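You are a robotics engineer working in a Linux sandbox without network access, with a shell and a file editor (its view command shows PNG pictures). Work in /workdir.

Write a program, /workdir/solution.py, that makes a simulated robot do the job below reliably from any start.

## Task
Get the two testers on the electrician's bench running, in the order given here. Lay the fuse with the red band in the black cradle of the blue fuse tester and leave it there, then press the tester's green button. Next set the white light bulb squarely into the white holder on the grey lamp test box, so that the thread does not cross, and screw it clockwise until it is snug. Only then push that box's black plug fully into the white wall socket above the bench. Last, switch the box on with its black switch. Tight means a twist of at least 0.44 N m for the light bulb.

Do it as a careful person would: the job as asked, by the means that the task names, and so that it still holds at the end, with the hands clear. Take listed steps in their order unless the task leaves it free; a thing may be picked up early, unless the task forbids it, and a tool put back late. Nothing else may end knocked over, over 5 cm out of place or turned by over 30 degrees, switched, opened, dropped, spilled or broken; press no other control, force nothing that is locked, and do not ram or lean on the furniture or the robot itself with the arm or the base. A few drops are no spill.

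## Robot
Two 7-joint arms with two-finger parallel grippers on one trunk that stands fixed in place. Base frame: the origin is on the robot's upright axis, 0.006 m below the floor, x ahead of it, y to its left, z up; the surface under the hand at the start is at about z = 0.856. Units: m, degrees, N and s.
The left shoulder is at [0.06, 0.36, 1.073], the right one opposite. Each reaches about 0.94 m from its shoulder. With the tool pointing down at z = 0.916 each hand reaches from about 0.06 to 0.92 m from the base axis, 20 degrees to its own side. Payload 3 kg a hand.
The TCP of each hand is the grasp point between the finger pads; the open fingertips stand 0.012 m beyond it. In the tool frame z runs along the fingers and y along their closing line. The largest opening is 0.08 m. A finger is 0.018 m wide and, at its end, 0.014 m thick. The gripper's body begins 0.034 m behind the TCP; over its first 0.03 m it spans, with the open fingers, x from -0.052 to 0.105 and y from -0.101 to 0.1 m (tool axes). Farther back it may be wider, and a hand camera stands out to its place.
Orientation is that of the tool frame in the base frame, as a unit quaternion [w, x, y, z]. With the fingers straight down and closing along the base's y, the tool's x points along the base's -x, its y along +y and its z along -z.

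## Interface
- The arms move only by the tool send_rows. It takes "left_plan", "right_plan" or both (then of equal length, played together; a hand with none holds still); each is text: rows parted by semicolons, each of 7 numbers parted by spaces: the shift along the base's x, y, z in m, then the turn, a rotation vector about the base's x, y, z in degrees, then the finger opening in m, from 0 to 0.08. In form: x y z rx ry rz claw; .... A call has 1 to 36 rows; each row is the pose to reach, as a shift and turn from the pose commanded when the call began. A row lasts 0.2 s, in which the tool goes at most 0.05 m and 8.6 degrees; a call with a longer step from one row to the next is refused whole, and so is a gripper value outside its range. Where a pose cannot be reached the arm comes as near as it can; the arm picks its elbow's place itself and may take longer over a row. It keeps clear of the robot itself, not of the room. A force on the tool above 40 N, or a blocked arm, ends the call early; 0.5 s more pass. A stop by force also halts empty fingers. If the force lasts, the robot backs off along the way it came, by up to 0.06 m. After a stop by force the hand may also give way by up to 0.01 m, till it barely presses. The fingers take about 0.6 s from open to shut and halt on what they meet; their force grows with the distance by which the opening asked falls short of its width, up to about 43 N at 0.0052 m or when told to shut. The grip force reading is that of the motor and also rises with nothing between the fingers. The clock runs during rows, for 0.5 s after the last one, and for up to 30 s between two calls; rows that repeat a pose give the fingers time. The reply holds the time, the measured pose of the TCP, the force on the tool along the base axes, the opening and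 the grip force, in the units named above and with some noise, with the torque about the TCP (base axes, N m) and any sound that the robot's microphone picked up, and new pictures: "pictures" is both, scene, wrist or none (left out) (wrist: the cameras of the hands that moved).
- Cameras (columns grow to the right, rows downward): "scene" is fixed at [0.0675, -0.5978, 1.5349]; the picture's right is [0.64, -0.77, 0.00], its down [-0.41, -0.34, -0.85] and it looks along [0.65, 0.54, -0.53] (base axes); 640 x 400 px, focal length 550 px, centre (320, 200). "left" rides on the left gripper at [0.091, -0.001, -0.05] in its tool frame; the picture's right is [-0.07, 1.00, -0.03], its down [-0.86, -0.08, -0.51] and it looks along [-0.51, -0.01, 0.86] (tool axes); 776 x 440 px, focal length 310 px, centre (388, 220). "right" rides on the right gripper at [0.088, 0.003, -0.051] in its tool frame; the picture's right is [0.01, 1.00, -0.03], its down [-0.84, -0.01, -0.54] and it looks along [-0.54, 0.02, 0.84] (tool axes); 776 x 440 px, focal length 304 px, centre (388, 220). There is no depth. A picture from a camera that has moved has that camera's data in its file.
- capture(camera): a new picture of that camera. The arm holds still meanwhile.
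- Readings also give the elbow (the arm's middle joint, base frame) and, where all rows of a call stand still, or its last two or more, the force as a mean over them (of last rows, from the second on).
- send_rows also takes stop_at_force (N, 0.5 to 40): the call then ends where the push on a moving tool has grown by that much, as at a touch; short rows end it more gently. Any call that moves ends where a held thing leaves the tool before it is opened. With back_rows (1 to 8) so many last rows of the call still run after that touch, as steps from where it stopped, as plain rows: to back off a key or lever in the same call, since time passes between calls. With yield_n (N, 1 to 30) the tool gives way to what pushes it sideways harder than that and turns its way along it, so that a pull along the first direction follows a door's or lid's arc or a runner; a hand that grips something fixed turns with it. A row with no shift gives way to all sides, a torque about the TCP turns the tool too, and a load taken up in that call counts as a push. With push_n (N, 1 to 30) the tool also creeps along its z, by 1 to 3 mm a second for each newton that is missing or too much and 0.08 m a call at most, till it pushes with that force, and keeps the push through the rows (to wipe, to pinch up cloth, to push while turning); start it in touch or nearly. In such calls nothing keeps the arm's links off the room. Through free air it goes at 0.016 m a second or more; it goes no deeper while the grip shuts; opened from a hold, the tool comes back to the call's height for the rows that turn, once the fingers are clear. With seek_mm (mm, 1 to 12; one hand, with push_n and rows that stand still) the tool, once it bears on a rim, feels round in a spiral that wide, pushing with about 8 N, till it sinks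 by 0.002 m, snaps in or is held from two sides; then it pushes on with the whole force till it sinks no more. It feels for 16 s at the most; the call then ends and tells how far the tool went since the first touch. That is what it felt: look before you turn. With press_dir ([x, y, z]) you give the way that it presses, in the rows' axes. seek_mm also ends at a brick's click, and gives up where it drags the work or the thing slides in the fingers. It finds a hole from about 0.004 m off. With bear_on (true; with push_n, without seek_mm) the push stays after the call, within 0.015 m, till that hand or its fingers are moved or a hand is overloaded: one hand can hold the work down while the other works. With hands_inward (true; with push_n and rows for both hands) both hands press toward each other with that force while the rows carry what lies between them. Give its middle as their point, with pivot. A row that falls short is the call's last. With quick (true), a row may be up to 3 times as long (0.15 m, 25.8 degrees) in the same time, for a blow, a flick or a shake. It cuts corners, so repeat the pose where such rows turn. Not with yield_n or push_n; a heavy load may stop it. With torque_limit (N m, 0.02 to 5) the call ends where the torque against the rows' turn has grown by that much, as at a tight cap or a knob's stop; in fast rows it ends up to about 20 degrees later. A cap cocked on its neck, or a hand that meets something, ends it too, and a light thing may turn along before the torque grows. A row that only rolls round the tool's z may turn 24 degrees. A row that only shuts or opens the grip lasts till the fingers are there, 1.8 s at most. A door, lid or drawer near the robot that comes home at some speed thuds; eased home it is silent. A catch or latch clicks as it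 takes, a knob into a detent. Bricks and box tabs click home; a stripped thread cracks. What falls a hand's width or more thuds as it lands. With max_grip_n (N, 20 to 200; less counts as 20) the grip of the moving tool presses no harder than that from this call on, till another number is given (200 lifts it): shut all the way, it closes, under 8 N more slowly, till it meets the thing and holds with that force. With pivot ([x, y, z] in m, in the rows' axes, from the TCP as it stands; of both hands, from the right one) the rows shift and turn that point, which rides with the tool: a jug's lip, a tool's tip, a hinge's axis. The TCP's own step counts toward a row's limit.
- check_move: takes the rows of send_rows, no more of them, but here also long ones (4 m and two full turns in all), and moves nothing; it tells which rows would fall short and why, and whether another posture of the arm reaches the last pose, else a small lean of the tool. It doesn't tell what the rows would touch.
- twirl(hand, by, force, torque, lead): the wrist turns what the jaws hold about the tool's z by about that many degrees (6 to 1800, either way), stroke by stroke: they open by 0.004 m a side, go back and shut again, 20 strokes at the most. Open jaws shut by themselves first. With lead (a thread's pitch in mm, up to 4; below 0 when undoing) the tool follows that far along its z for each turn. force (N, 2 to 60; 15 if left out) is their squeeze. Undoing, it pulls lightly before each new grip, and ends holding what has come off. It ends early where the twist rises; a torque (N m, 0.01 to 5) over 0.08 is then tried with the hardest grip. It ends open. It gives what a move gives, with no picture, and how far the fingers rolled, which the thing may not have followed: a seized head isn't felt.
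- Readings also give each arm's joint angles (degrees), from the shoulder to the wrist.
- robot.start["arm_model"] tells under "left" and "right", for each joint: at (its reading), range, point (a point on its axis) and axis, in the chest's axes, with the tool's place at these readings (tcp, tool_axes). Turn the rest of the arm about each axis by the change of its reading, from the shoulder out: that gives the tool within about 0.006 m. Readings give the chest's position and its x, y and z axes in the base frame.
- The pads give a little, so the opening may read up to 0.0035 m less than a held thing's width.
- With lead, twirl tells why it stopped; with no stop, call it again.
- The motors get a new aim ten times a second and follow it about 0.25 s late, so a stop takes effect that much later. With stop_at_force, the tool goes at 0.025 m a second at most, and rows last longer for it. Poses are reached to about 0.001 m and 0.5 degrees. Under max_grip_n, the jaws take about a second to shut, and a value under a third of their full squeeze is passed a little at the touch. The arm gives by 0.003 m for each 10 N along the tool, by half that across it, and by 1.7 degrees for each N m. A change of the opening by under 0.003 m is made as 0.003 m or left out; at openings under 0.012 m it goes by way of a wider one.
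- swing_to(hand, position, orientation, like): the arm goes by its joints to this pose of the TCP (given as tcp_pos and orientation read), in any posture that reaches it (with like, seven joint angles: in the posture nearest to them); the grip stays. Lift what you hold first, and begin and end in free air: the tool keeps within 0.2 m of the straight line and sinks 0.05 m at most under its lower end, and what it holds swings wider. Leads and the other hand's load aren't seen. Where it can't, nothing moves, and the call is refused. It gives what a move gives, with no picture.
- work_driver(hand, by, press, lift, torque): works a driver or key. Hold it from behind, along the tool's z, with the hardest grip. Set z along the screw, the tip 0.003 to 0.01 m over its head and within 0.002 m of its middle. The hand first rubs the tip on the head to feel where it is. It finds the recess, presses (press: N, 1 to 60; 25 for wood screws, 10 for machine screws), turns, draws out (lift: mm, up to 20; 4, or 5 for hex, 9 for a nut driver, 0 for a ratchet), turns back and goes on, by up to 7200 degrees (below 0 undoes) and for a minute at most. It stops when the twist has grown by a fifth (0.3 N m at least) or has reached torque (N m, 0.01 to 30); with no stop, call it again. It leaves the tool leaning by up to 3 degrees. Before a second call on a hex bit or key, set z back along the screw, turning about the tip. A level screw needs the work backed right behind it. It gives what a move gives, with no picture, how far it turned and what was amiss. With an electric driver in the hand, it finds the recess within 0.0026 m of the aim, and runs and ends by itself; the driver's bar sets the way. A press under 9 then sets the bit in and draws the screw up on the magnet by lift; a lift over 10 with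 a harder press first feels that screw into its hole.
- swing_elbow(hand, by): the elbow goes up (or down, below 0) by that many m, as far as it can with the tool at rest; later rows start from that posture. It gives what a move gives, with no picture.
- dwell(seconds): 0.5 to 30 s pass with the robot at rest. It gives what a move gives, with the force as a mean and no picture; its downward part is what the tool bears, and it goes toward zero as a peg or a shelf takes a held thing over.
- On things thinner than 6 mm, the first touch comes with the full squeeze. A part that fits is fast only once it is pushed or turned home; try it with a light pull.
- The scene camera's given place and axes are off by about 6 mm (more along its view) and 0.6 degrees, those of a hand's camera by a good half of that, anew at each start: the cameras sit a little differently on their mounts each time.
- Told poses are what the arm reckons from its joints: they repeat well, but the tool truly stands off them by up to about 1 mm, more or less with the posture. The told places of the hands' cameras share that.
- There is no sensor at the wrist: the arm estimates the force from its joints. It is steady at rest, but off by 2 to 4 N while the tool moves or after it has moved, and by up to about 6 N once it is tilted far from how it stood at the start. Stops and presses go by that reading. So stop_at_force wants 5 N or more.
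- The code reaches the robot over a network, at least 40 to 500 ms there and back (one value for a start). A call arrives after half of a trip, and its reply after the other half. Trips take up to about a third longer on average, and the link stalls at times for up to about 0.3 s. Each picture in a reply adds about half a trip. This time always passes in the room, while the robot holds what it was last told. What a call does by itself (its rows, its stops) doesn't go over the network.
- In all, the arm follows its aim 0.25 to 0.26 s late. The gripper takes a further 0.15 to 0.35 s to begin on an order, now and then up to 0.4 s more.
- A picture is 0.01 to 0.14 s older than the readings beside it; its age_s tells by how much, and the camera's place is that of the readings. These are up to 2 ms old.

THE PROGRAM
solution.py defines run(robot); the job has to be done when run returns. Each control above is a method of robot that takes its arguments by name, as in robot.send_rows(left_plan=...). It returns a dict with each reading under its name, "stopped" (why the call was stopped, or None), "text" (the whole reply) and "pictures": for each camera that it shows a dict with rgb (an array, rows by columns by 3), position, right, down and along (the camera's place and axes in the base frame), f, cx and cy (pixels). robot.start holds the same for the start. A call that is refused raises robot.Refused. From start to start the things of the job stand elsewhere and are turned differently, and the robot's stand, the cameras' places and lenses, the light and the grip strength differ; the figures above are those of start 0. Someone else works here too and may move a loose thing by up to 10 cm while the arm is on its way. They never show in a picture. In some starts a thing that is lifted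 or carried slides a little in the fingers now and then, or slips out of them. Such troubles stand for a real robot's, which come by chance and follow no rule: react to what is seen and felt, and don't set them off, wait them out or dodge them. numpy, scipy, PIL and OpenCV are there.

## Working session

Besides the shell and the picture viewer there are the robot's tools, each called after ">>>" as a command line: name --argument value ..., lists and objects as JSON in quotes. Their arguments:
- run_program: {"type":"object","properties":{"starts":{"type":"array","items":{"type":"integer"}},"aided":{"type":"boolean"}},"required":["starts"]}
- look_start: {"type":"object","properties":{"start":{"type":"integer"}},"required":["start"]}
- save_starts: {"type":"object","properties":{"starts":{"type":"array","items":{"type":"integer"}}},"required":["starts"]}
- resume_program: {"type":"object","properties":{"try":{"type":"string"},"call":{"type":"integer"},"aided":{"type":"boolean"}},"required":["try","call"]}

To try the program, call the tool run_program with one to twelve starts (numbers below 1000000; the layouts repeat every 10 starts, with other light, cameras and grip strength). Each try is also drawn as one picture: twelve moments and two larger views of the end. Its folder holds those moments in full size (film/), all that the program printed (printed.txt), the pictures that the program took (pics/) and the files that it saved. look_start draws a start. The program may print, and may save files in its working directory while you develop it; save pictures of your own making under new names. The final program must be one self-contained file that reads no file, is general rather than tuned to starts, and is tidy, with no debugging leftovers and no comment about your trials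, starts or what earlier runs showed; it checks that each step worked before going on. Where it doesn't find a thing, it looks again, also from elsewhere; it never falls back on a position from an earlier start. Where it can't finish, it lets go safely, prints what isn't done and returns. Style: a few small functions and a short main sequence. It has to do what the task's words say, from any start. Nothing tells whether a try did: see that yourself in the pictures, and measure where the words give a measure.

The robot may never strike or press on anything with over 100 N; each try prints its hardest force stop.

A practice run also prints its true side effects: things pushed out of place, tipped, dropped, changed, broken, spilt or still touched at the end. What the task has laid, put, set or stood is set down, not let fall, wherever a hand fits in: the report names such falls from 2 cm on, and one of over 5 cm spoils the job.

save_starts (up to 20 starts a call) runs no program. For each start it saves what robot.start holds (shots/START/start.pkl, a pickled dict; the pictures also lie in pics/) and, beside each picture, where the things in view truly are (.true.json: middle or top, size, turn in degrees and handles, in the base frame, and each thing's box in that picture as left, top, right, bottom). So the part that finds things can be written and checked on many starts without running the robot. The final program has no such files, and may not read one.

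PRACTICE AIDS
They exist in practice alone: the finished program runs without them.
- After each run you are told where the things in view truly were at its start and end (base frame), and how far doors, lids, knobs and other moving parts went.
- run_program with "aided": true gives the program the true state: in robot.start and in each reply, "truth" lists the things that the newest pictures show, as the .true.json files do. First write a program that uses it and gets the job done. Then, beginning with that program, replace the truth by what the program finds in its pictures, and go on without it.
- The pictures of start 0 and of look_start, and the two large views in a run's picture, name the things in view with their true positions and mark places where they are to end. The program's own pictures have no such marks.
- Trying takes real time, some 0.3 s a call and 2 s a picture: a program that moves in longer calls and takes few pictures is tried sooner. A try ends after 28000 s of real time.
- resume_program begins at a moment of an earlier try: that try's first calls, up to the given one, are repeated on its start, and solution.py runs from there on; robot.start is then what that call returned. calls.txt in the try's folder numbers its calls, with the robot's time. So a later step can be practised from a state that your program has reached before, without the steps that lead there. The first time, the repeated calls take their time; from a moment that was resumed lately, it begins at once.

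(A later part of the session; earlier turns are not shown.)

```bash
cd /workdir && wc -l dev/src/* && cat dev/mk dev/pp && cat dev/src/a_head.py dev/src/c_arm.py
```

```text
  109 dev/src/a_head.py
  190 dev/src/b_vision.py
   93 dev/src/bb_things.py
  285 dev/src/c_arm.py
  401 dev/src/d_bench.py
  206 dev/src/e_steps.py
 1284 total
#!/bin/bash
# usage: dev/mk [extra files]  -> solution.py (with debug hooks);  dev/mk final -> clean
cd /workdir; if [ "$1" = final ]; then cat dev/src/a_* dev/src/b_* dev/src/bb_* dev/src/[c-e]_* > solution.py; else cat dev/src/a_* dev/src/b_* dev/src/bb_* dev/src/[c-e]_* "$@" dev/dbg.py dev/dbg2.py > solution.py; fi; python3 -B -c "import solution"
#!/bin/bash
# usage: dev/pp STEPS cases...   (offline planner on two cores)
s=$1; shift; printf '%s\n' "$@" | timeout ${T:-560} xargs -P2 -n1 python3 /workdir/dev/plan.py $s 2>&1 | grep -v "^ \|^Trace"
"""Test a fuse, then fit a bulb into the lamp test box, plug the box in and switch it on.

Poses are 4 x 4 matrices in the base frame. Things are found by fitting their outlines
to the hand cameras' pictures; moves are chosen against a simple model of the room.
"""
from collections import namedtuple
from contextlib import suppress
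from copy import copy
from dataclasses import dataclass, replace
from functools import cache, partial
from itertools import cycle, islice, product
from operator import itemgetter

import cv2
import numpy as np
from scipy.spatial import ConvexHull
from scipy.spatial.transform import Rotation


class Failed(Exception):
    """An attempt at a step did not work."""


class Blocked(Failed):
    """No clear way was found for a move."""


# ---------------------------------------------------------------- geometry

def pose(place=(0, 0, 0), axes=np.eye(3)):
    matrix = np.eye(4)
    matrix[:3, :3], matrix[:3, 3] = axes, place
    return matrix


def shift(x=0.0, y=0.0, z=0.0):
    return pose((x, y, z))


def turn(x=0.0, y=0.0, z=0.0):
    """A turn by a rotation vector in degrees."""
    return pose(axes=cv2.Rodrigues(np.radians([x, y, z]))[0])


def lean(heading, pitch=0.0, roll=0.0):
    """The tool pointing down, its fingers raised by pitch toward the heading."""
    return turn(z=heading) @ turn(y=180 - pitch) @ turn(z=roll)


def place(frame):
    return frame[..., :3, 3]


def heading(vector):
    return np.degrees(np.arctan2(vector[1], vector[0]))


def apply(frame, points):
    return np.asarray(points) @ frame[:3, :3].T + frame[:3, 3]


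def inverse(frame):
    return pose(-frame[:3, :3].T @ frame[:3, 3], frame[:3, :3].T)


def length(vectors):
    return np.linalg.norm(vectors, axis=-1)


def angle(one, other):
    return np.degrees(np.arctan2(length(np.cross(one, other)), np.dot(one, other)))


def difference(start, end):
    """The shift and the rotation vector (degrees) that lead from start to end."""
    return place(end - start), np.degrees(cv2.Rodrigues(end[:3, :3] @ start[:3, :3].T)[0][:, 0])


def line(poses, step=0.03, degrees=8.0):
    """Closely spaced poses along straight lines through the given ones, the first left out."""
    path = []
    for start, end in zip(poses, poses[1:]):
        move, spin = difference(start, end)
        count = int(max(length(move) / step, length(spin) / degrees)) + 1
        path += [pose(place(start) + part * move, (turn(*part * spin) @ start)[:3, :3])
                 for part in np.arange(1, count + 1) / count]
    return path


def lattice(low, high, spacing=1.0):
    """Points that fill a block, its corners among them."""
    axes = [np.linspace(a, b, int(np.ceil((b - a) / spacing)) + 1) for a, b in zip(low, high)]
    return np.stack(np.meshgrid(*axes), -1).reshape(-1, 3)


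def lathe(profile, sides=24):
    """Points on a body of revolution about z, from (radius, height) pairs."""
    angles = (np.arange(sides) + 0.5) * 2 * np.pi / sides
    return np.array([(r * np.cos(a), r * np.sin(a), z) for r, z in profile for a in angles])


def rounded(low, high, radius):
    """Points on the corners of a block with rounded edges."""
    middle, half = np.add(low, high) / 2, np.subtract(high, low) / 2
    octant = lattice((0, 0, 0), (1, 1, 1), 2)[1:]
    corner = half - radius + radius * octant / length(octant)[:, None]
    return np.vstack([middle + signs * corner for signs in product((-1, 1), repeat=3)])


# ---------------------------------------------------------------- clearance

def balls(points, radius=0.0):
    return np.insert(np.asarray(points, float), 3, radius, axis=-1)


BOTTOM = np.array([0, 0, 1, -1])  # gives a sphere's lowest height
CAMERA = np.array([0.09, 0, -0.05])
HAND = np.vstack([
    balls(lattice((-0.01, -0.092, -0.1), (0.01, 0.092, -0.044), 0.024), 0.009),
    balls(lattice((-0.052, -0.016, -0.085), (-0.032, 0.016, -0.044))),
    balls([(0.093, 0, -0.068), (0.06, 0, -0.085)], 0.021),
    balls([(-0.04, -0.04, -0.127), (-0.055, -0.055, -0.127)], 0.028),
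    balls([(0, 0, z) for z in np.linspace(-0.265, -0.125, 6)], 0.048)])


def swept(spheres, path):
    """Spheres that ride on the tool, for each pose of a path."""
    path = np.asarray(path)
    return balls(spheres[:, :3] @ path[:, :3, :3].swapaxes(1, 2) + place(path)[:, None], spheres[:, 3])


def hand(opening):
    return np.vstack([HAND, *map(balls, fingers(opening, FINGER_ROOT))])


def gaps(spheres, blocks):
    """The gap from each sphere (x, y, z, radius) to the nearest of the blocks (frame, low, high)."""
    frames, low, high = map(np.float32, zip(*blocks))
    local = frames[:, :3, :3].swapaxes(1, 2) @ (np.float32(spheres.reshape(-1, 4).T[:3]).copy() - frames[:, :3, 3:])
    out = np.maximum(low[..., None] - local, local - high[..., None])
    nearest = np.min(np.linalg.norm(np.maximum(out, 0), axis=1) + np.minimum(out.max(1), 0), 0)
    return nearest.reshape(spheres.shape[:-1]) - spheres[..., 3]


def clearance(spheres, blocks):
    return gaps(spheres, blocks).min()


def hand_clearance(path, opening, blocks):
    """The gap that the hand keeps along a path; the fingertips may come closer."""
    tips = balls(np.vstack(fingers(opening, FINGER_TIP - (0, 0, 0.004))))
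    return min(clearance(swept(hand(opening), path), blocks), 4 * clearance(swept(tips, path), blocks))


# ---------------------------------------------------------------- arms

# Poses to go through in straight lines; hold is the tool's pose on a thing, which a swing then takes to the later poses.
Option = namedtuple("Option", "cost poses opening hold later", defaults=[0.08, None, ()])
WIDEST_ANGLES = np.radians([118, 95, 135, 163, 180, 150, 210])
EASY_POSTURE = np.radians([0, 20, 0, 100, 0, 55, 0])
SEED_POSTURES = EASY_POSTURE + np.radians([50, 20, 80, 20, 160, 40, 170]) * np.random.default_rng(0).uniform(-1, 1, (60, 7))


class Chain:
    """An arm's kinematics, for many postures at once: each is a row of joint angles in radians."""

    def __init__(self, model, chest):
        self.zero = np.radians(model["at"])
        self.low, self.high = np.clip(np.radians(model["range"]).T, -WIDEST_ANGLES, WIDEST_ANGLES)
        self.tool = chest @ pose(model["tcp"], np.transpose(model["tool_axes"]))
        self.hinges = [chest @ pose(point, Rotation.align_vectors(axis, (0, 0, 1))[0].as_matrix())
                       for point, axis in zip(model["point"], model["axis"])]
        self.links = [inverse(one) @ other for one, other in zip(self.hinges, self.hinges[1:] + [self.tool])]

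    def forward(self, postures):
        """The frames of the seven joints, each with its axis along z, and of the tool."""
        frames = [np.tile(self.hinges[0], (len(postures), 1, 1))]
        for link, change in zip(self.links, np.transpose(postures - self.zero)):
            spin = np.tile(np.eye(4), (len(postures), 1, 1))
            spin[:, :2, :2] = np.transpose([[np.cos(change), np.sin(change)], [-np.sin(change), np.cos(change)]])
            frames.append(frames[-1] @ spin @ link)
        return np.array(frames)

    def solve(self, goal, postures, rounds=25):
        """Postures near the given ones that reach the goal, and which of them do."""
        for _ in range(rounds):
            frames = self.forward(postures)
            axes, tools = frames[:7, :, :3, 2], frames[7]
            reached = np.abs(goal - tools).max((1, 2)) < 5e-4
            if reached.all():
                break
            error = np.c_[place(goal - tools), np.cross(tools[:, :3, :3], goal[:3, :3], axis=-2).sum(2) / 2]
            motions = np.dstack([np.cross(axes, place(tools - frames[:7])), axes]).swapaxes(0, 1)
            unstopped = self.step(postures, motions, error) != postures
            postures = self.step(postures, motions * unstopped[..., None], error)
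        return postures, reached

    def step(self, postures, motions, error):
        """One damped step against the tool's error, within the joints' limits."""
        change = motions @ np.linalg.solve(motions.swapaxes(1, 2) @ motions + 1e-4 * np.eye(6), error[..., None])
        change = change[..., 0] / np.maximum(1, np.abs(change).max(1) / 0.4)
        return np.clip(postures + change, self.low + 0.06, self.high - 0.06)

    def eased(self, postures):
        """Postures drawn a little way back from the joints' limits."""
        return 0.7 * postures + 0.3 * np.clip(postures, self.low + 0.45, self.high - 0.45)

    def follow(self, path, firsts):
        """The series of postures that follow a path on from each of the first ones, as far as they can."""
        series = np.array(firsts)[:, None]
        for goal in path:
            if len(series):
                postures, reached = self.solve(goal, self.eased(series[:, -1]), 8)
                smooth = np.abs(postures - series[:, -1]).max(1) < 0.5
                series = np.hstack([series, postures[:, None]])[reached & smooth]
        return series

    def limbs(self, postures):
        """Spheres round the elbow, the forearm and the wrist."""
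        elbow, wrist = self.forward(postures)[[3, 5]]
        return np.hstack([balls(np.linspace(place(elbow), place(wrist), 6, axis=1), 0.075),
                          swept(balls([(0, 0, -0.07), (0, 0, 0.07)], 0.055), wrist)])

    def strain(self, postures):
        """A cost that grows near joint limits, near full stretch and with joint travel."""
        slack = np.minimum(postures - self.low, self.high - postures).min(0)
        slack[3] = min(slack[3], postures[:, 3].min() - 0.6)
        awkward = np.abs(postures - EASY_POSTURE)[:, [0, 2, 4]].mean()
        travel = np.abs(np.diff(postures, axis=0)).sum()
        return 3 * np.maximum(0.3 - slack, 0).sum() + 0.5 * awkward + 0.03 * travel


class Arm:
    """One arm with its gripper and its camera."""

    def __init__(self, robot, side):
        self.robot, self.side = robot, side
        chest = pose(robot.start["chest position"], np.transpose(robot.start["chest axes"]))
        self.chain = Chain(robot.start["arm_model"][side], chest)
        self.random = np.random.default_rng(0)
        self.mount_error = np.eye(4)
        self.opening = 0.08
        self.sounds = ""
        self.load = None
        self.read(robot.start, UPRIGHT)

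    def read(self, reply, aim):
        """Take over the readings after a move to an aim; tell whether it ran to its end."""
        w, x, y, z = reply[self.side + "_orientation"]
        self.tool = pose(reply[self.side + "_tcp_pos"], Rotation.from_quat([x, y, z, w]).as_matrix())
        self.joints = np.radians(reply[self.side + "_joint angles"])
        self.width = reply[self.side + "_gripper_width"]
        move, spin = difference(self.tool, aim)
        self.aim = self.tool if reply["stopped"] or length(move) > 0.01 or length(spin) > 4 else aim
        self.sounds += str(reply.get("heard", ""))
        return not reply["stopped"]

    def play(self, path, **limits):
        for first in range(0, len(path), 36):
            goals = path[first:first + 36]
            rows = [np.r_[(*difference(self.aim, goal), self.opening)] for goal in goals]
            plan = "; ".join(" ".join(f"{value:.5f}" for value in row) for row in rows)
            if not self.read(self.robot.send_rows(**{self.side + "_plan": plan}, **limits), goals[-1]):
                return False
        return True

    def move(self, *poses, step=0.03, degrees=7.0):
        """Go through the poses in straight lines."""
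        if not self.play(line([self.aim, *poses], step, degrees)):
            raise Failed(f"the {self.side} hand was stopped on its way")

    def feel(self, goal, force, step=0.002):
        """Go slowly toward the goal; tell whether a touch ended the move."""
        return not self.play(line([self.aim, goal], step), stop_at_force=force)

    def push(self, path, direction, **seeking):
        """Go along a path while pressing firmly in a direction."""
        self.play(path, push_n=30, press_dir=direction.tolist(), **seeking)
        self.aim = self.tool

    def grip(self, opening):
        self.opening = opening
        self.play([self.aim] * 4)

    def picture(self):
        picture = self.robot.capture(camera=self.side)["pictures"][self.side]
        told = pose(picture["position"], np.transpose([picture[axis] for axis in ("right", "down", "along")]))
        return View(picture, self.tool @ self.mount_error @ inverse(self.tool) @ told)

    def look(self):
        """A picture with the fingers blanked out."""
        view = self.picture()
        for finger in fingers(self.width - 0.001, 1.1 * np.vstack([FINGER_TIP, FINGER_ROOT])):
            view.hide(apply(self.tool, finger))
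        return view

    def calibrate(self):
        """Correct the camera's place by where it sees the open finger pads."""
        views = [self.picture()]
        match = best_of(PADS.fit(self.tool @ pose(offset), views, (8, 8, 8, 0.5, 0, 0.5), 20)
                        for offset in lattice((-0.004,) * 3, (0.004,) * 3))
        if not match:
            raise Failed(f"the {self.side} camera does not see the fingers")
        self.mount_error = inverse(match.frame) @ self.tool @ self.mount_error

    def body(self, postures):
        """Spheres round the arm, the hand and its load in these postures."""
        spheres = [hand(self.width), *map(balls, fingers(self.width, FINGER_TIP))]
        if self.load:
            spheres.extend(swept(self.load[0].surface(), [inverse(self.load[1])]))
        return np.hstack([swept(np.vstack(spheres), self.chain.forward(postures)[7]), self.chain.limbs(postures)])

    def choose(self, options, blocks, from_here=False, margin=0.003, wanted=0.02, patience=25):
        """The best option that is in reach and keeps the margin from the blocks, and the posture to begin it in."""
        def crowding(gap):
            return 5 * max(0, 1 - gap / wanted) ** 3 if gap > margin else np.inf

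        def legs(option):
            return [(option.opening, *np.ravel(poses)) for poses in (option.poses, option.later) if len(poses)]

        def path(poses):
            poses = np.reshape(poses, (-1, 4, 4))
            return line([self.tool if from_here else poses[0], *poses])

        @cache
        def tightness(opening, *poses):
            return crowding(hand_clearance(path(poses), opening, blocks))

        @cache
        def tracks(_, *poses):
            """The costs of following a leg in various postures, with the first and the last of these."""
            firsts, reached = self.chain.solve(path(poses)[0], [self.joints] if from_here else SEED_POSTURES)
            return [(self.chain.strain(series) + crowding(clearance(self.chain.limbs(series), blocks) / 2),
                     series[0], series[-1]) for series in self.chain.follow(path(poses), np.array(firsts)[reached])]

        best, best_cost = None, np.inf
        ranked = [(option.cost + sum(tightness(*leg) for leg in legs(option)), option) for option in options]
        for least, option in sorted(ranked, key=itemgetter(0)):
            if least + 0.4 >= best_cost or patience < 0:
                break
            plans = [(least, [], self.joints)]
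            for leg in legs(option):
                plans = plans and [min(((so_far + cost + 0.15 * np.abs(first - joints).sum(), [*firsts, first], last)
                                        for so_far, firsts, joints in plans), key=itemgetter(0))
                                   for cost, first, last in tracks(*leg) if cost < np.inf]
            patience -= bool(plans)
            for cost, firsts, _ in plans:
                if cost < best_cost:
                    best, best_cost = (option, firsts[0]), cost
        if best is None:
            raise Blocked(f"the {self.side} hand finds no clear way")
        return best

    def route(self, goal, lack):
        """Stops of a swing to the goal: the straight one is bent at random, as long as that lessens its lack of room."""
        parts = np.array([0, 0.1, 0.3, 0.5, 0.7, 0.9, 1])
        stops = self.joints + np.outer(parts, goal - self.joints)
        for rigour in np.geomspace(1, 0.05, 12):
            least = lack(stops, rigour)
            for _ in range(200):
                if least == 0:
                    return shortcut(list(stops), lambda *ends: lack(ends, rigour) == 0)
                bump = np.maximum(0, 1 - np.abs(parts - self.random.choice(parts[1:-1])) / self.random.random())
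                bent = stops + np.outer(bump * (parts % 1 > 0), self.random.normal(0, 0.3 * self.random.random() ** 2, 7))
                bent = bent.clip(np.minimum(self.chain.low + 0.06, stops), np.maximum(self.chain.high - 0.06, stops))
                least, stops = min((least, stops), (lack(bent, rigour), bent), key=itemgetter(0))
        raise Blocked(f"the {self.side} arm finds no clear way")

    def swing(self, postures):
        """Go through the postures; where one is refused, take the same way in a posture of the arm's choice."""
        for joints, tool in zip(postures, self.chain.forward(postures)[7]):
            x, y, z, w = Rotation.from_matrix(tool[:3, :3]).as_quat().tolist()
            try:
                reply = self.robot.swing_to(hand=self.side, position=place(tool).tolist(), orientation=[w, x, y, z],
                                            like=np.degrees(joints).tolist())
            except self.robot.Refused:
                self.move(*self.chain.forward(joint_line([self.joints, joints], 0.1))[7])
            else:
                if not self.read(reply, tool):
                    raise Failed(f"the {self.side} arm was stopped on its way")


def joint_line(stops, step):
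    """Postures at most a step apart through the given ones, the first left out."""
    return [joints for start, end in zip(stops, stops[1:])
            for joints in np.linspace(start, end, int(np.abs(end - start).max() / step) + 2)[1:]]


def shortcut(stops, free):
    """The stops without those that can be skipped."""
    last = next((n for n in range(len(stops) - 1, 1, -1) if free(stops[0], stops[n])), 1)
    return stops[:1] + shortcut(stops[last:], free) if stops else []
```

```bash
cd /workdir && cat dev/src/d_bench.py
```

```text
# ---------------------------------------------------------------- the bench

# Blocks to keep clear of, from the bench top below the socket: x into the wall, y to the left.
FURNITURE = {
    "bench": ((-0.58, -0.35, -0.5), (0.05, 0.97, 0)),
    "back wall": ((0.04, -1, -1), (1, 2, 2)),
    "side wall": ((-2, -1.5, -1), (1, -0.39, 2)),
    "drawer cabinet": ((-0.185, 0.14, 0.35), (0.1, 0.76, 0.64)),
    "parts bin": ((-0.52, -0.265, 0), (-0.31, -0.1, 0.072)),
    "socket plates": ((-0.54, 0.015, 0), (-0.325, 0.185, 0.02)),
    "back boxes": ((-0.54, 0.22, 0), (-0.357, 0.406, 0.035)),
    "junction boxes": ((-0.16, 0.464, 0), (0.05, 0.74, 0.028)),
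    "tape rolls": ((-0.205, 0.745, 0), (0.05, 0.97, 0.04)),
}
TRUNK = ((-0.3, -0.25, 0), (0.12, 0.25, 1.2))
LOOKOUTS = {"left": [(-0.35, 0.57), (-0.25, 0.4), (-0.45, 0.7)], "right": [(-0.2, 0.2), (-0.15, -0.05), (-0.25, 0.35)]}


class Bench:
    """What is known of the workplace. One arm works at it while the other one rests."""

    def __init__(self, robot):
        self.arm, self.idle = Arm(robot, "right"), Arm(robot, "left")
        self.mishaps = Failed, robot.Refused
        self.lookouts = {side: cycle(spots) for side, spots in LOOKOUTS.items()}
        self.ground = None
        self.frames = {}
        self.margin = 0.003
        self.screwed = 0

    def use(self, side):
        if self.arm.side != side:
            self.park()
            self.arm, self.idle = self.idle, self.arm
        return self.arm

    def park(self):
        self.begin([Option(0, [rest_pose(self.arm)])])

    def toward_wall(self, frame, by):
        return pose(by * self.ground[:3, 0]) @ frame

    def furniture(self, *without):
        return [(self.ground, *corners) for name, corners in FURNITURE.items() if name not in without]

    def blocks(self, *without):
        """All that the arm has to keep clear of, the given things left out."""
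        limbs = self.idle.body([self.idle.joints])[0, :, :3]
        blocks = [(UPRIGHT, *TRUNK), (UPRIGHT, limbs.min(0) - 0.07, limbs.max(0) + 0.07)]
        blocks += self.furniture(*without)
        return blocks + [(frame, *MM * np.array(corners)) for thing, frame in self.frames.items()
                         if thing not in without for corners in thing.bulk]

    def begin(self, options, *without, **demands):
        """Choose one of the options, in which the given things may be touched, and swing to its first pose."""
        option, posture = self.arm.choose(options, self.blocks(*without), **demands)
        self.swing_to(posture)
        if not self.arm.load and option.opening != self.arm.opening:
            self.arm.grip(option.opening)
        return option

    def swing_to(self, posture):
        """Swing to a posture: close to things or low over the bench only near the ends, and within the cord's reach."""
        def measure(postures):
            spheres = arm.body(postures)
            return arm.chain.forward(postures)[7], gaps(spheres, blocks).min(1), (spheres @ BOTTOM).min(1)

        def lack(stops, rigour):
            tools, room, height = measure(joint_line(stops, 0.06))
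            away = rigour * length(place(tools[:, None] - ends))
            too_near = np.min(end_room - 0.003 + 0.12 * away, 1, initial=0.025) - room
            too_low = np.min(end_height - 0.02 + 0.5 * away, 1, initial=self.ground[2, 3] + 0.14) - height
            too_far = self.cord_strain(tools @ inverse(grip)) if load is PLUG else 0
            return np.maximum(0, np.r_[too_near, too_low / 4, too_far]).sum()

        arm, (load, grip) = self.arm, self.arm.load or (None, None)
        blocks = self.blocks(load)
        ends, end_room, end_height = measure([arm.joints, posture])
        arm.swing(joint_line(arm.route(posture, lack), 0.45 if load else 0.9))

    def cord_strain(self, plugs):
        """By how much these frames of the plug might overstretch the cord."""
        span = partial(cord_span, self.frames[BOX])
        return span(plugs) - max(CORD_LENGTH, span(self.frames[PLUG]), span(self.frames[SOCKET] @ PLUGGED))

    def allows(self, plan, frames=(), margin=0.003):
        """Whether a plan could be made with this margin, if things had these other frames."""
        imagined = copy(self)
        imagined.frames, imagined.margin = self.frames | dict(frames), margin
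        try:
            plan(imagined)
        except Blocked:
            return False
        return True

    def look_at(self, target, distance, pitch, count, *without):
        """Pictures of a place from different sides."""
        tools = {(side, rise, far): pose(target) @ lean(side, pitch + rise) @ stand_off(distance + far)
                 for side, rise, far in product(range(-75, 91, 15), range(-15, 46, 15), (0, 0.05, 0.1))}
        eyes = {key: apply(tool, CAMERA) - target for key, tool in tools.items()}
        blocks, views = self.blocks(*without), []
        hidden = {key: clearance(balls(target + np.outer(np.linspace(0.25, 1, 16), eye)), blocks) < 0.02
                  for key, eye in eyes.items()}
        for _ in range(count):
            options = []
            for (side, rise, far), tool in tools.items():
                apart = min([55] + [angle(eyes[side, rise, far], place(view.camera) - target) for view in views])
                cost = abs(side + 20) / 90 + abs(rise) / 40 + 12 * far - apart / 20 + 4 * hidden[side, rise, far]
                options.append(Option(cost, [tool]))
            self.begin(options, wanted=0.04)
            views.append(self.arm.look())
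        return views

    def notice(self, things, views, middle, reach):
        """Note where the pictures show these things, within reach of a place."""
        def possible(frame):
            return clearance(balls([place(frame)]), self.furniture("bench")) > 0.004

        middle = apply(inverse(self.ground), middle)[:2]
        low, high = np.clip([middle - reach, middle + reach], (-0.55, -0.3), (-0.02, 0.92))
        for thing in things:
            known = [self.frames.pop(thing)] if thing in self.frames else []
            guesses = list(filter(possible, [*known, *thing.guesses(views, self.ground, low, high)]))
            match = guesses and thing.fit(views, guesses)
            if match and possible(match.frame):
                self.frames[thing] = match.frame

    def survey(self, *things):
        """Look over the arm's side of the bench till these things are found."""
        for _ in LOOKOUTS[self.arm.side]:
            missing = [thing for thing in things if thing not in self.frames]
            if missing:
                middle = apply(self.ground, (*next(self.lookouts[self.arm.side]), 0.1))
                self.notice(missing, self.look_at(middle, 0.33, 0, 2), middle, 0.28)

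    def locate(self, thing, pitch=0, count=2, beside=()):
        """Find a thing and measure from close by where it is, and which other things lie beside it."""
        for _ in range(3):
            self.survey(thing)
            if thing in self.frames:
                middle = place(self.frames[thing])
                self.notice([thing, *beside], self.look_at(middle, 0.2, pitch, count, thing), middle, 0.057)
                if thing in self.frames and length(place(self.frames[thing]) - middle) < 0.04:
                    return self.frames[thing]
        raise Failed(f"the {thing.name} is nowhere to be seen")

    def confirm(self, thing, view):
        """A thing's frame as corrected by one more picture, which has to show it still there."""
        match = thing.shape.fit(self.frames[thing], [view], np.minimum(thing.slack, (2, 2, 1, 0.5, 0.5, 1)), 14)
        if match.support < 0.25:
            raise Failed(f"the {thing.name} is no longer where it was")
        return match.frame


def rest_pose(arm):
    return shift(0.34, 0.42 if arm.side == "left" else -0.42, 1.25) @ lean(0, 15)


def stand_off(distance):
    """The tool's shift from a place that its camera sees from this distance, clear of the fingers."""
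    return shift(*distance * np.array([0.42, 0, -0.91]) - CAMERA)


# ---------------------------------------------------------------- carrying

def raised(frame, by):
    return shift(z=by) @ frame


def grips_from(frame, headings, pitches, opening, back=0.05, cost=0):
    """Ways to bring the fingers round a frame's origin."""
    holds = [(frame @ lean(side, pitch), cost + abs(pitch) / 40) for side, pitch in product(headings, pitches)]
    return [Option(cost, [hold @ shift(z=-back), hold], opening, hold) for hold, cost in holds]


def with_leeway(grips, offsets=((0, 0, 0),), skews=((0, 0, 0),)):
    """Each grip's variants, the plainest first. Where the hand is askew, the squeeze turns the thing square to it."""
    changes = sorted((100 * length(offset) + length(skew) / 8, offset, skew) for offset, skew in product(offsets, skews))
    return [[Option(cost + extra, pose(offset) @ poses @ turn(*skew), opening, pose(offset) @ hold)
             for extra, offset, skew in changes] for cost, poses, opening, hold, _ in grips]


PITCHES = range(-50, 51, 10)
FUSE_GRIPS = with_leeway(grips_from(shift(z=0.007), (0, 180), PITCHES, 0.028)
                         + grips_from(shift(z=0.007), (90, 270), PITCHES, 0.06, cost=1))
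BULB_GRIPS = with_leeway(grips_from(UPRIGHT, range(0, 360, 30), range(0, 71, 10), 0.08, 0.07))
SIDE_GRIPS = with_leeway(grips_from(shift(z=0.004), (90, 270), range(-60, 61, 10), 0.05),
                         product([0], (0, -0.012, 0.012), (0, 0.007)),
                         [*product((0, -7, 7), [0], (0, -10, 10)), (-14, 0, 0), (14, 0, 0)])
PLUG_GRIPS = SIDE_GRIPS + with_leeway(grips_from(shift(z=0.004), (40, 140, 220, 320), PITCHES, 0.068, cost=4),
                                      [(0, 0, 0), (0, 0, 0.007)])


@dataclass
class Errand:
    """A thing to be taken with one of the grips and brought to its place by one of the ways in."""
    thing: Thing
    grips: list
    ways: list

    def way_out(self, bench, tool, hold):
        """Lift; a plug beside the switch is then drawn past it and away, or its cord might raise the lever."""
        lifted, lever = raised(tool, 0.012), bench.frames[BOX] @ SWITCH
        sleeve, spots = apply(lifted @ inverse(hold), SLEEVE), apply(lever, [(-0.05, -0.07, 0), (-0.04, -0.11, 0)])
        if self.thing is PLUG and length(sleeve - apply(lever, (0, -0.03, 0))) < 0.1:
            return [lifted, *(pose((spot - sleeve) * (1, 1, 0)) @ lifted for spot in spots)]
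        return [lifted]

    def free_grips(self, bench):
        """Those variants of the grips that leave the hand more room than the plainer ones."""
        frame, blocks = bench.frames[self.thing], bench.blocks(self.thing)
        for variants in self.grips:
            widest = -1
            for grip in variants:
                gap = hand_clearance(frame @ grip.poses, grip.opening, blocks)
                if gap > max(widest + 0.001, bench.margin):
                    yield grip._replace(poses=frame @ grip.poses)
                widest = max(widest, gap)
                if not -0.03 < widest < 0.015:
                    break

    def options(self, bench):
        for cost, poses, opening, hold, _ in self.free_grips(bench):
            poses = [*poses, *self.way_out(bench, poses[1], hold)]
            yield from (Option(cost + way.cost, poses, opening, hold, way.poses @ hold) for way in self.ways)

    def plan(self, bench):
        bench.arm.choose(self.options(bench), bench.blocks(self.thing), margin=bench.margin, patience=0)

    def plan_plainly(self, bench):
        replace(self, grips=[variants[:2] for variants in self.grips if variants[0].cost < 3]).plan(bench)

    def fetch(self, bench):
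        """Pick the thing up and carry it."""
        arm, thing, way = bench.arm, self.thing, bench.begin(self.options(bench), self.thing)
        goal = bench.confirm(thing, arm.look()) @ inverse(bench.frames[thing]) @ way.poses[1]
        if arm.feel(goal, 9) and length(place(goal - arm.tool)) > 0.005:
            raise Failed(f"something is in the way of the {thing.name}")
        arm.grip(0)
        arm.load = thing, way.hold
        arm.move(*self.way_out(bench, arm.aim, way.hold), step=0.005)
        return self.carry(bench)

    def carry(self, bench):
        """Swing the thing to the start of the best way in, and return that way."""
        check_load(bench.arm)
        grip, opening = bench.arm.load[1], bench.arm.width + 0.01
        options = [Option(way.cost, way.poses @ grip, opening) for way in self.ways]
        return bench.begin(options, self.thing, margin=-0.002).poses @ inverse(grip)


def check_load(arm):
    """See how the load sits between the fingers; return its match and the picture with it blanked out."""
    (thing, grip), view = arm.load, arm.look()
    if arm.width < 0.012:
        raise Failed(f"the {thing.name} is not in the hand")
    match = thing.fit_in_hand(view, arm.tool, grip)
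    arm.load = thing, inverse(match.frame) @ arm.tool
    view.hide(apply(match.frame, thing.shape.samples[:, :3]))
    return match, view


def insert(bench, target, seat, short, **seeking):
    """Push the load along its axis into a seat on the target, trying round it while it stops too short."""
    arm, seat = bench.arm, inverse(bench.frames[target]) @ seat
    for aside in [(0, 0, 0), *lathe([(0.002, 0)], 6)]:
        match, view = check_load(arm)
        if match.support < 0.22:
            raise Failed(f"the {arm.load[0].name} sits askew in the hand")
        goal, grip = bench.confirm(target, view) @ seat @ pose(aside), arm.load[1]
        arm.move(goal @ shift(z=0.026) @ grip, step=0.005, degrees=3)
        touched = arm.feel(goal @ shift(z=-0.0075) @ grip, 6)
        if seeking:
            arm.push([arm.aim] * 2, -goal[:3, 2], **seeking)
        if touched and (inverse(goal) @ arm.tool @ inverse(grip))[2, 3] < short:
            return
        arm.move(goal @ shift(z=0.028) @ grip, step=0.005)
    raise Failed(f"the {arm.load[0].name} does not go into the {target.name}")


def let_go(bench):
    thing, grip = bench.arm.load
    bench.frames[thing], bench.arm.load = bench.arm.tool @ inverse(grip), None
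    withdraw(bench, thing)


def withdraw(bench, *without):
    """Open the fingers a little and draw them back from what they were at."""
    arm = bench.arm
    arm.grip(min(0.08, arm.width + 0.016))
    options = [Option(abs(up) * 10 - back * 20, [raised(arm.aim @ shift(z=-back), up)], arm.width)
               for back, up in product((0.07, 0.05, 0.03), (0, 0.02, -0.02))]
    arm.move(*arm.choose(options, bench.blocks(*without), from_here=True, margin=-0.003, wanted=0.01)[0].poses, step=0.015)


def press(bench, thing, spot, pitches, forces, sound):
    """Push with shut fingers on a spot of a thing, harder each time till the sound comes; tell whether it did."""
    arm, frame, spot = bench.arm, bench.frames[thing], raised(spot, 0.012)
    way = bench.begin(grips_from(frame @ spot, range(0, 360, 30), pitches, 0, 0.035), thing)
    frame, touch = bench.confirm(thing, arm.look()), inverse(frame) @ way.poses[1]
    arm.move(frame @ raised(touch, 0.012), step=0.01)
    arm.sounds = ""
    for force in forces:
        if sound not in arm.sounds:
            arm.feel(frame @ raised(touch, -0.024), force)
    arm.move(frame @ raised(touch, 0.012), way.poses[0], step=0.01)
    return sound in arm.sounds


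# ---------------------------------------------------------------- making way

def stood(frame, spot, more):
    """A frame set upright on a spot and turned by some more degrees."""
    return pose(spot) @ turn(z=heading(frame[:, 0]) + more)


def cord_span(box, plugs):
    """How much cord it takes from the box to frames of the plug, round the box's corner if need be."""
    x, y, z = (place(inverse(box) @ plugs @ pose(SLEEVE)) - CORD).T
    corner = np.copysign(0.08, y) * np.clip(np.minimum(-x, 0.08 - z) / 0.04, 0, 1)
    return np.abs(corner) + np.sqrt(x ** 2 + (y - corner) ** 2 + z ** 2)


def open_places(bench, thing, reach=1, degrees=0):
    """Frames within reach of its present one in which a thing could stand freely, the handiest first."""
    frame, blocks, spheres, ends = bench.frames[thing], bench.blocks(thing, "bench"), thing.surface(), []
    spots = apply(raised(bench.ground, thing.rests[0][0]), lattice((-0.27, -0.2, 0), (-0.06, 0.8, 0), 0.03))
    for spot, more in product(spots[length(spots - place(frame)) < reach], range(-degrees, degrees + 1, 30)):
        gap = clearance(swept(spheres, [stood(frame, spot, more)]), blocks)
        if gap > 0.015:
            ends.append((60 * length(spot - place(frame)) ** 2 + abs(more) / 60 + 0.4 / (gap + 0.02), spot, more))
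    return [stood(frame, spot, more) for _, spot, more in sorted(ends, key=lambda entry: entry[0])]


def ways_down(ends):
    return [Option(rank / 4, [raised(end, 0.02), raised(end, 0.005)]) for rank, end in enumerate(ends)]


def set_down(bench):
    bench.arm.feel(raised(bench.arm.aim, -0.026), 6)
    let_go(bench)


def make_way(bench, errand, thing, grips, places, springs=()):
    """While an errand is blocked, move the thing to where it is not, if possible however the thing springs back."""
    def ample(count, *changes):
        ends = (end for end in places(bench) if all(
            bench.allows(errand.plan_plainly, {thing: spare}, 0.008)
            for spare in (*(end @ change for change in changes), bench.toward_wall(end, 0.005), end)))
        return list(islice(ends, count))[-6:]

    side = bench.arm.side
    for count in (6, 12, 18):
        if bench.allows(errand.plan):
            return
        frame, ends = bench.frames[thing], ample(count, *springs) + ample(count)
        tilt = inverse(stood(frame, place(frame), 0)) @ frame
        bench.use("right")
        Errand(thing, grips, ways_down([*ends, *(end @ tilt for end in ends)])).fetch(bench)
        set_down(bench)
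        bench.locate(thing, 10, 3)
        bench.use(side)


def ways_to_shove(bench, plan):
    """Ways to make a plan possible by pushing the box near one of its corners, about which it turns as it slides."""
    box, blocks = bench.frames[BOX], bench.blocks(BOX, BULB, "bench")
    for far, (end, side), slant in product((0.02, 0.035, 0.05, 0.065), ((-1, -1), (-1, 1), (1, 1)), (0, -35, 35)):
        corner, push = np.array([0.08 * end, 0.07 * side, 0]), apply(turn(z=slant), (0, -far * side, 0))
        spot, spin = box @ shift(0.04, 0, -0.033) @ pose(corner), np.degrees(np.cross(corner, push) / 0.153 ** 2)
        change = spot @ pose(push) @ turn(*spin) @ inverse(spot)
        if clearance(swept(BOX.surface(), [change @ box]), blocks) > 0.008 and bench.allows(
                plan, {thing: change @ bench.frames[thing] for thing in (BOX, BULB)}, 0.007):
            stops = [spot @ shift(y=out * side) @ pose(part * push) for out, part in ((0.022, 0), (0.01, 0), (0.01, 1))]
            for cost, (above, beside), *_ in grips_from(UPRIGHT, range(0, 360, 45), (-20, 0, 20, 40), 0):
                poses = [stops[0] @ above, *stops @ beside, stops[-1] @ shift(y=0.01 * side) @ above]
                if hand_clearance(poses[:2], 0, bench.blocks()) > 0.008:
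                    yield Option(cost + 40 * far + abs(slant) / 100, poses, 0)


def shove_the_box(bench, plan):
    """Turn the box a little with the fingertips, if that makes a plan possible."""
    with suppress(Blocked):
        for goal in bench.begin(ways_to_shove(bench, plan), BOX, BULB).poses[1:]:
            bench.arm.feel(goal, 15, 0.004)
        bench.frames[BULB] = bench.locate(BOX, 20) @ HOLDER


def recover(bench):
    """After a mishap, put back what the hand holds and draw it back."""
    arm = bench.arm
    if arm.load and arm.width > 0.012:
        thing = arm.load[0]
        with suppress(Blocked):
            Errand(thing, [], ways_down([bench.frames[thing], *open_places(bench, thing, 0.1, 90)])).carry(bench)
        set_down(bench)
    arm.load = None
    if arm.opening < arm.width - 0.005 or bench.frames and clearance(balls([place(arm.tool)]), bench.blocks()) < 0.03:
        withdraw(bench, FUSE, BULB, PLUG)
```

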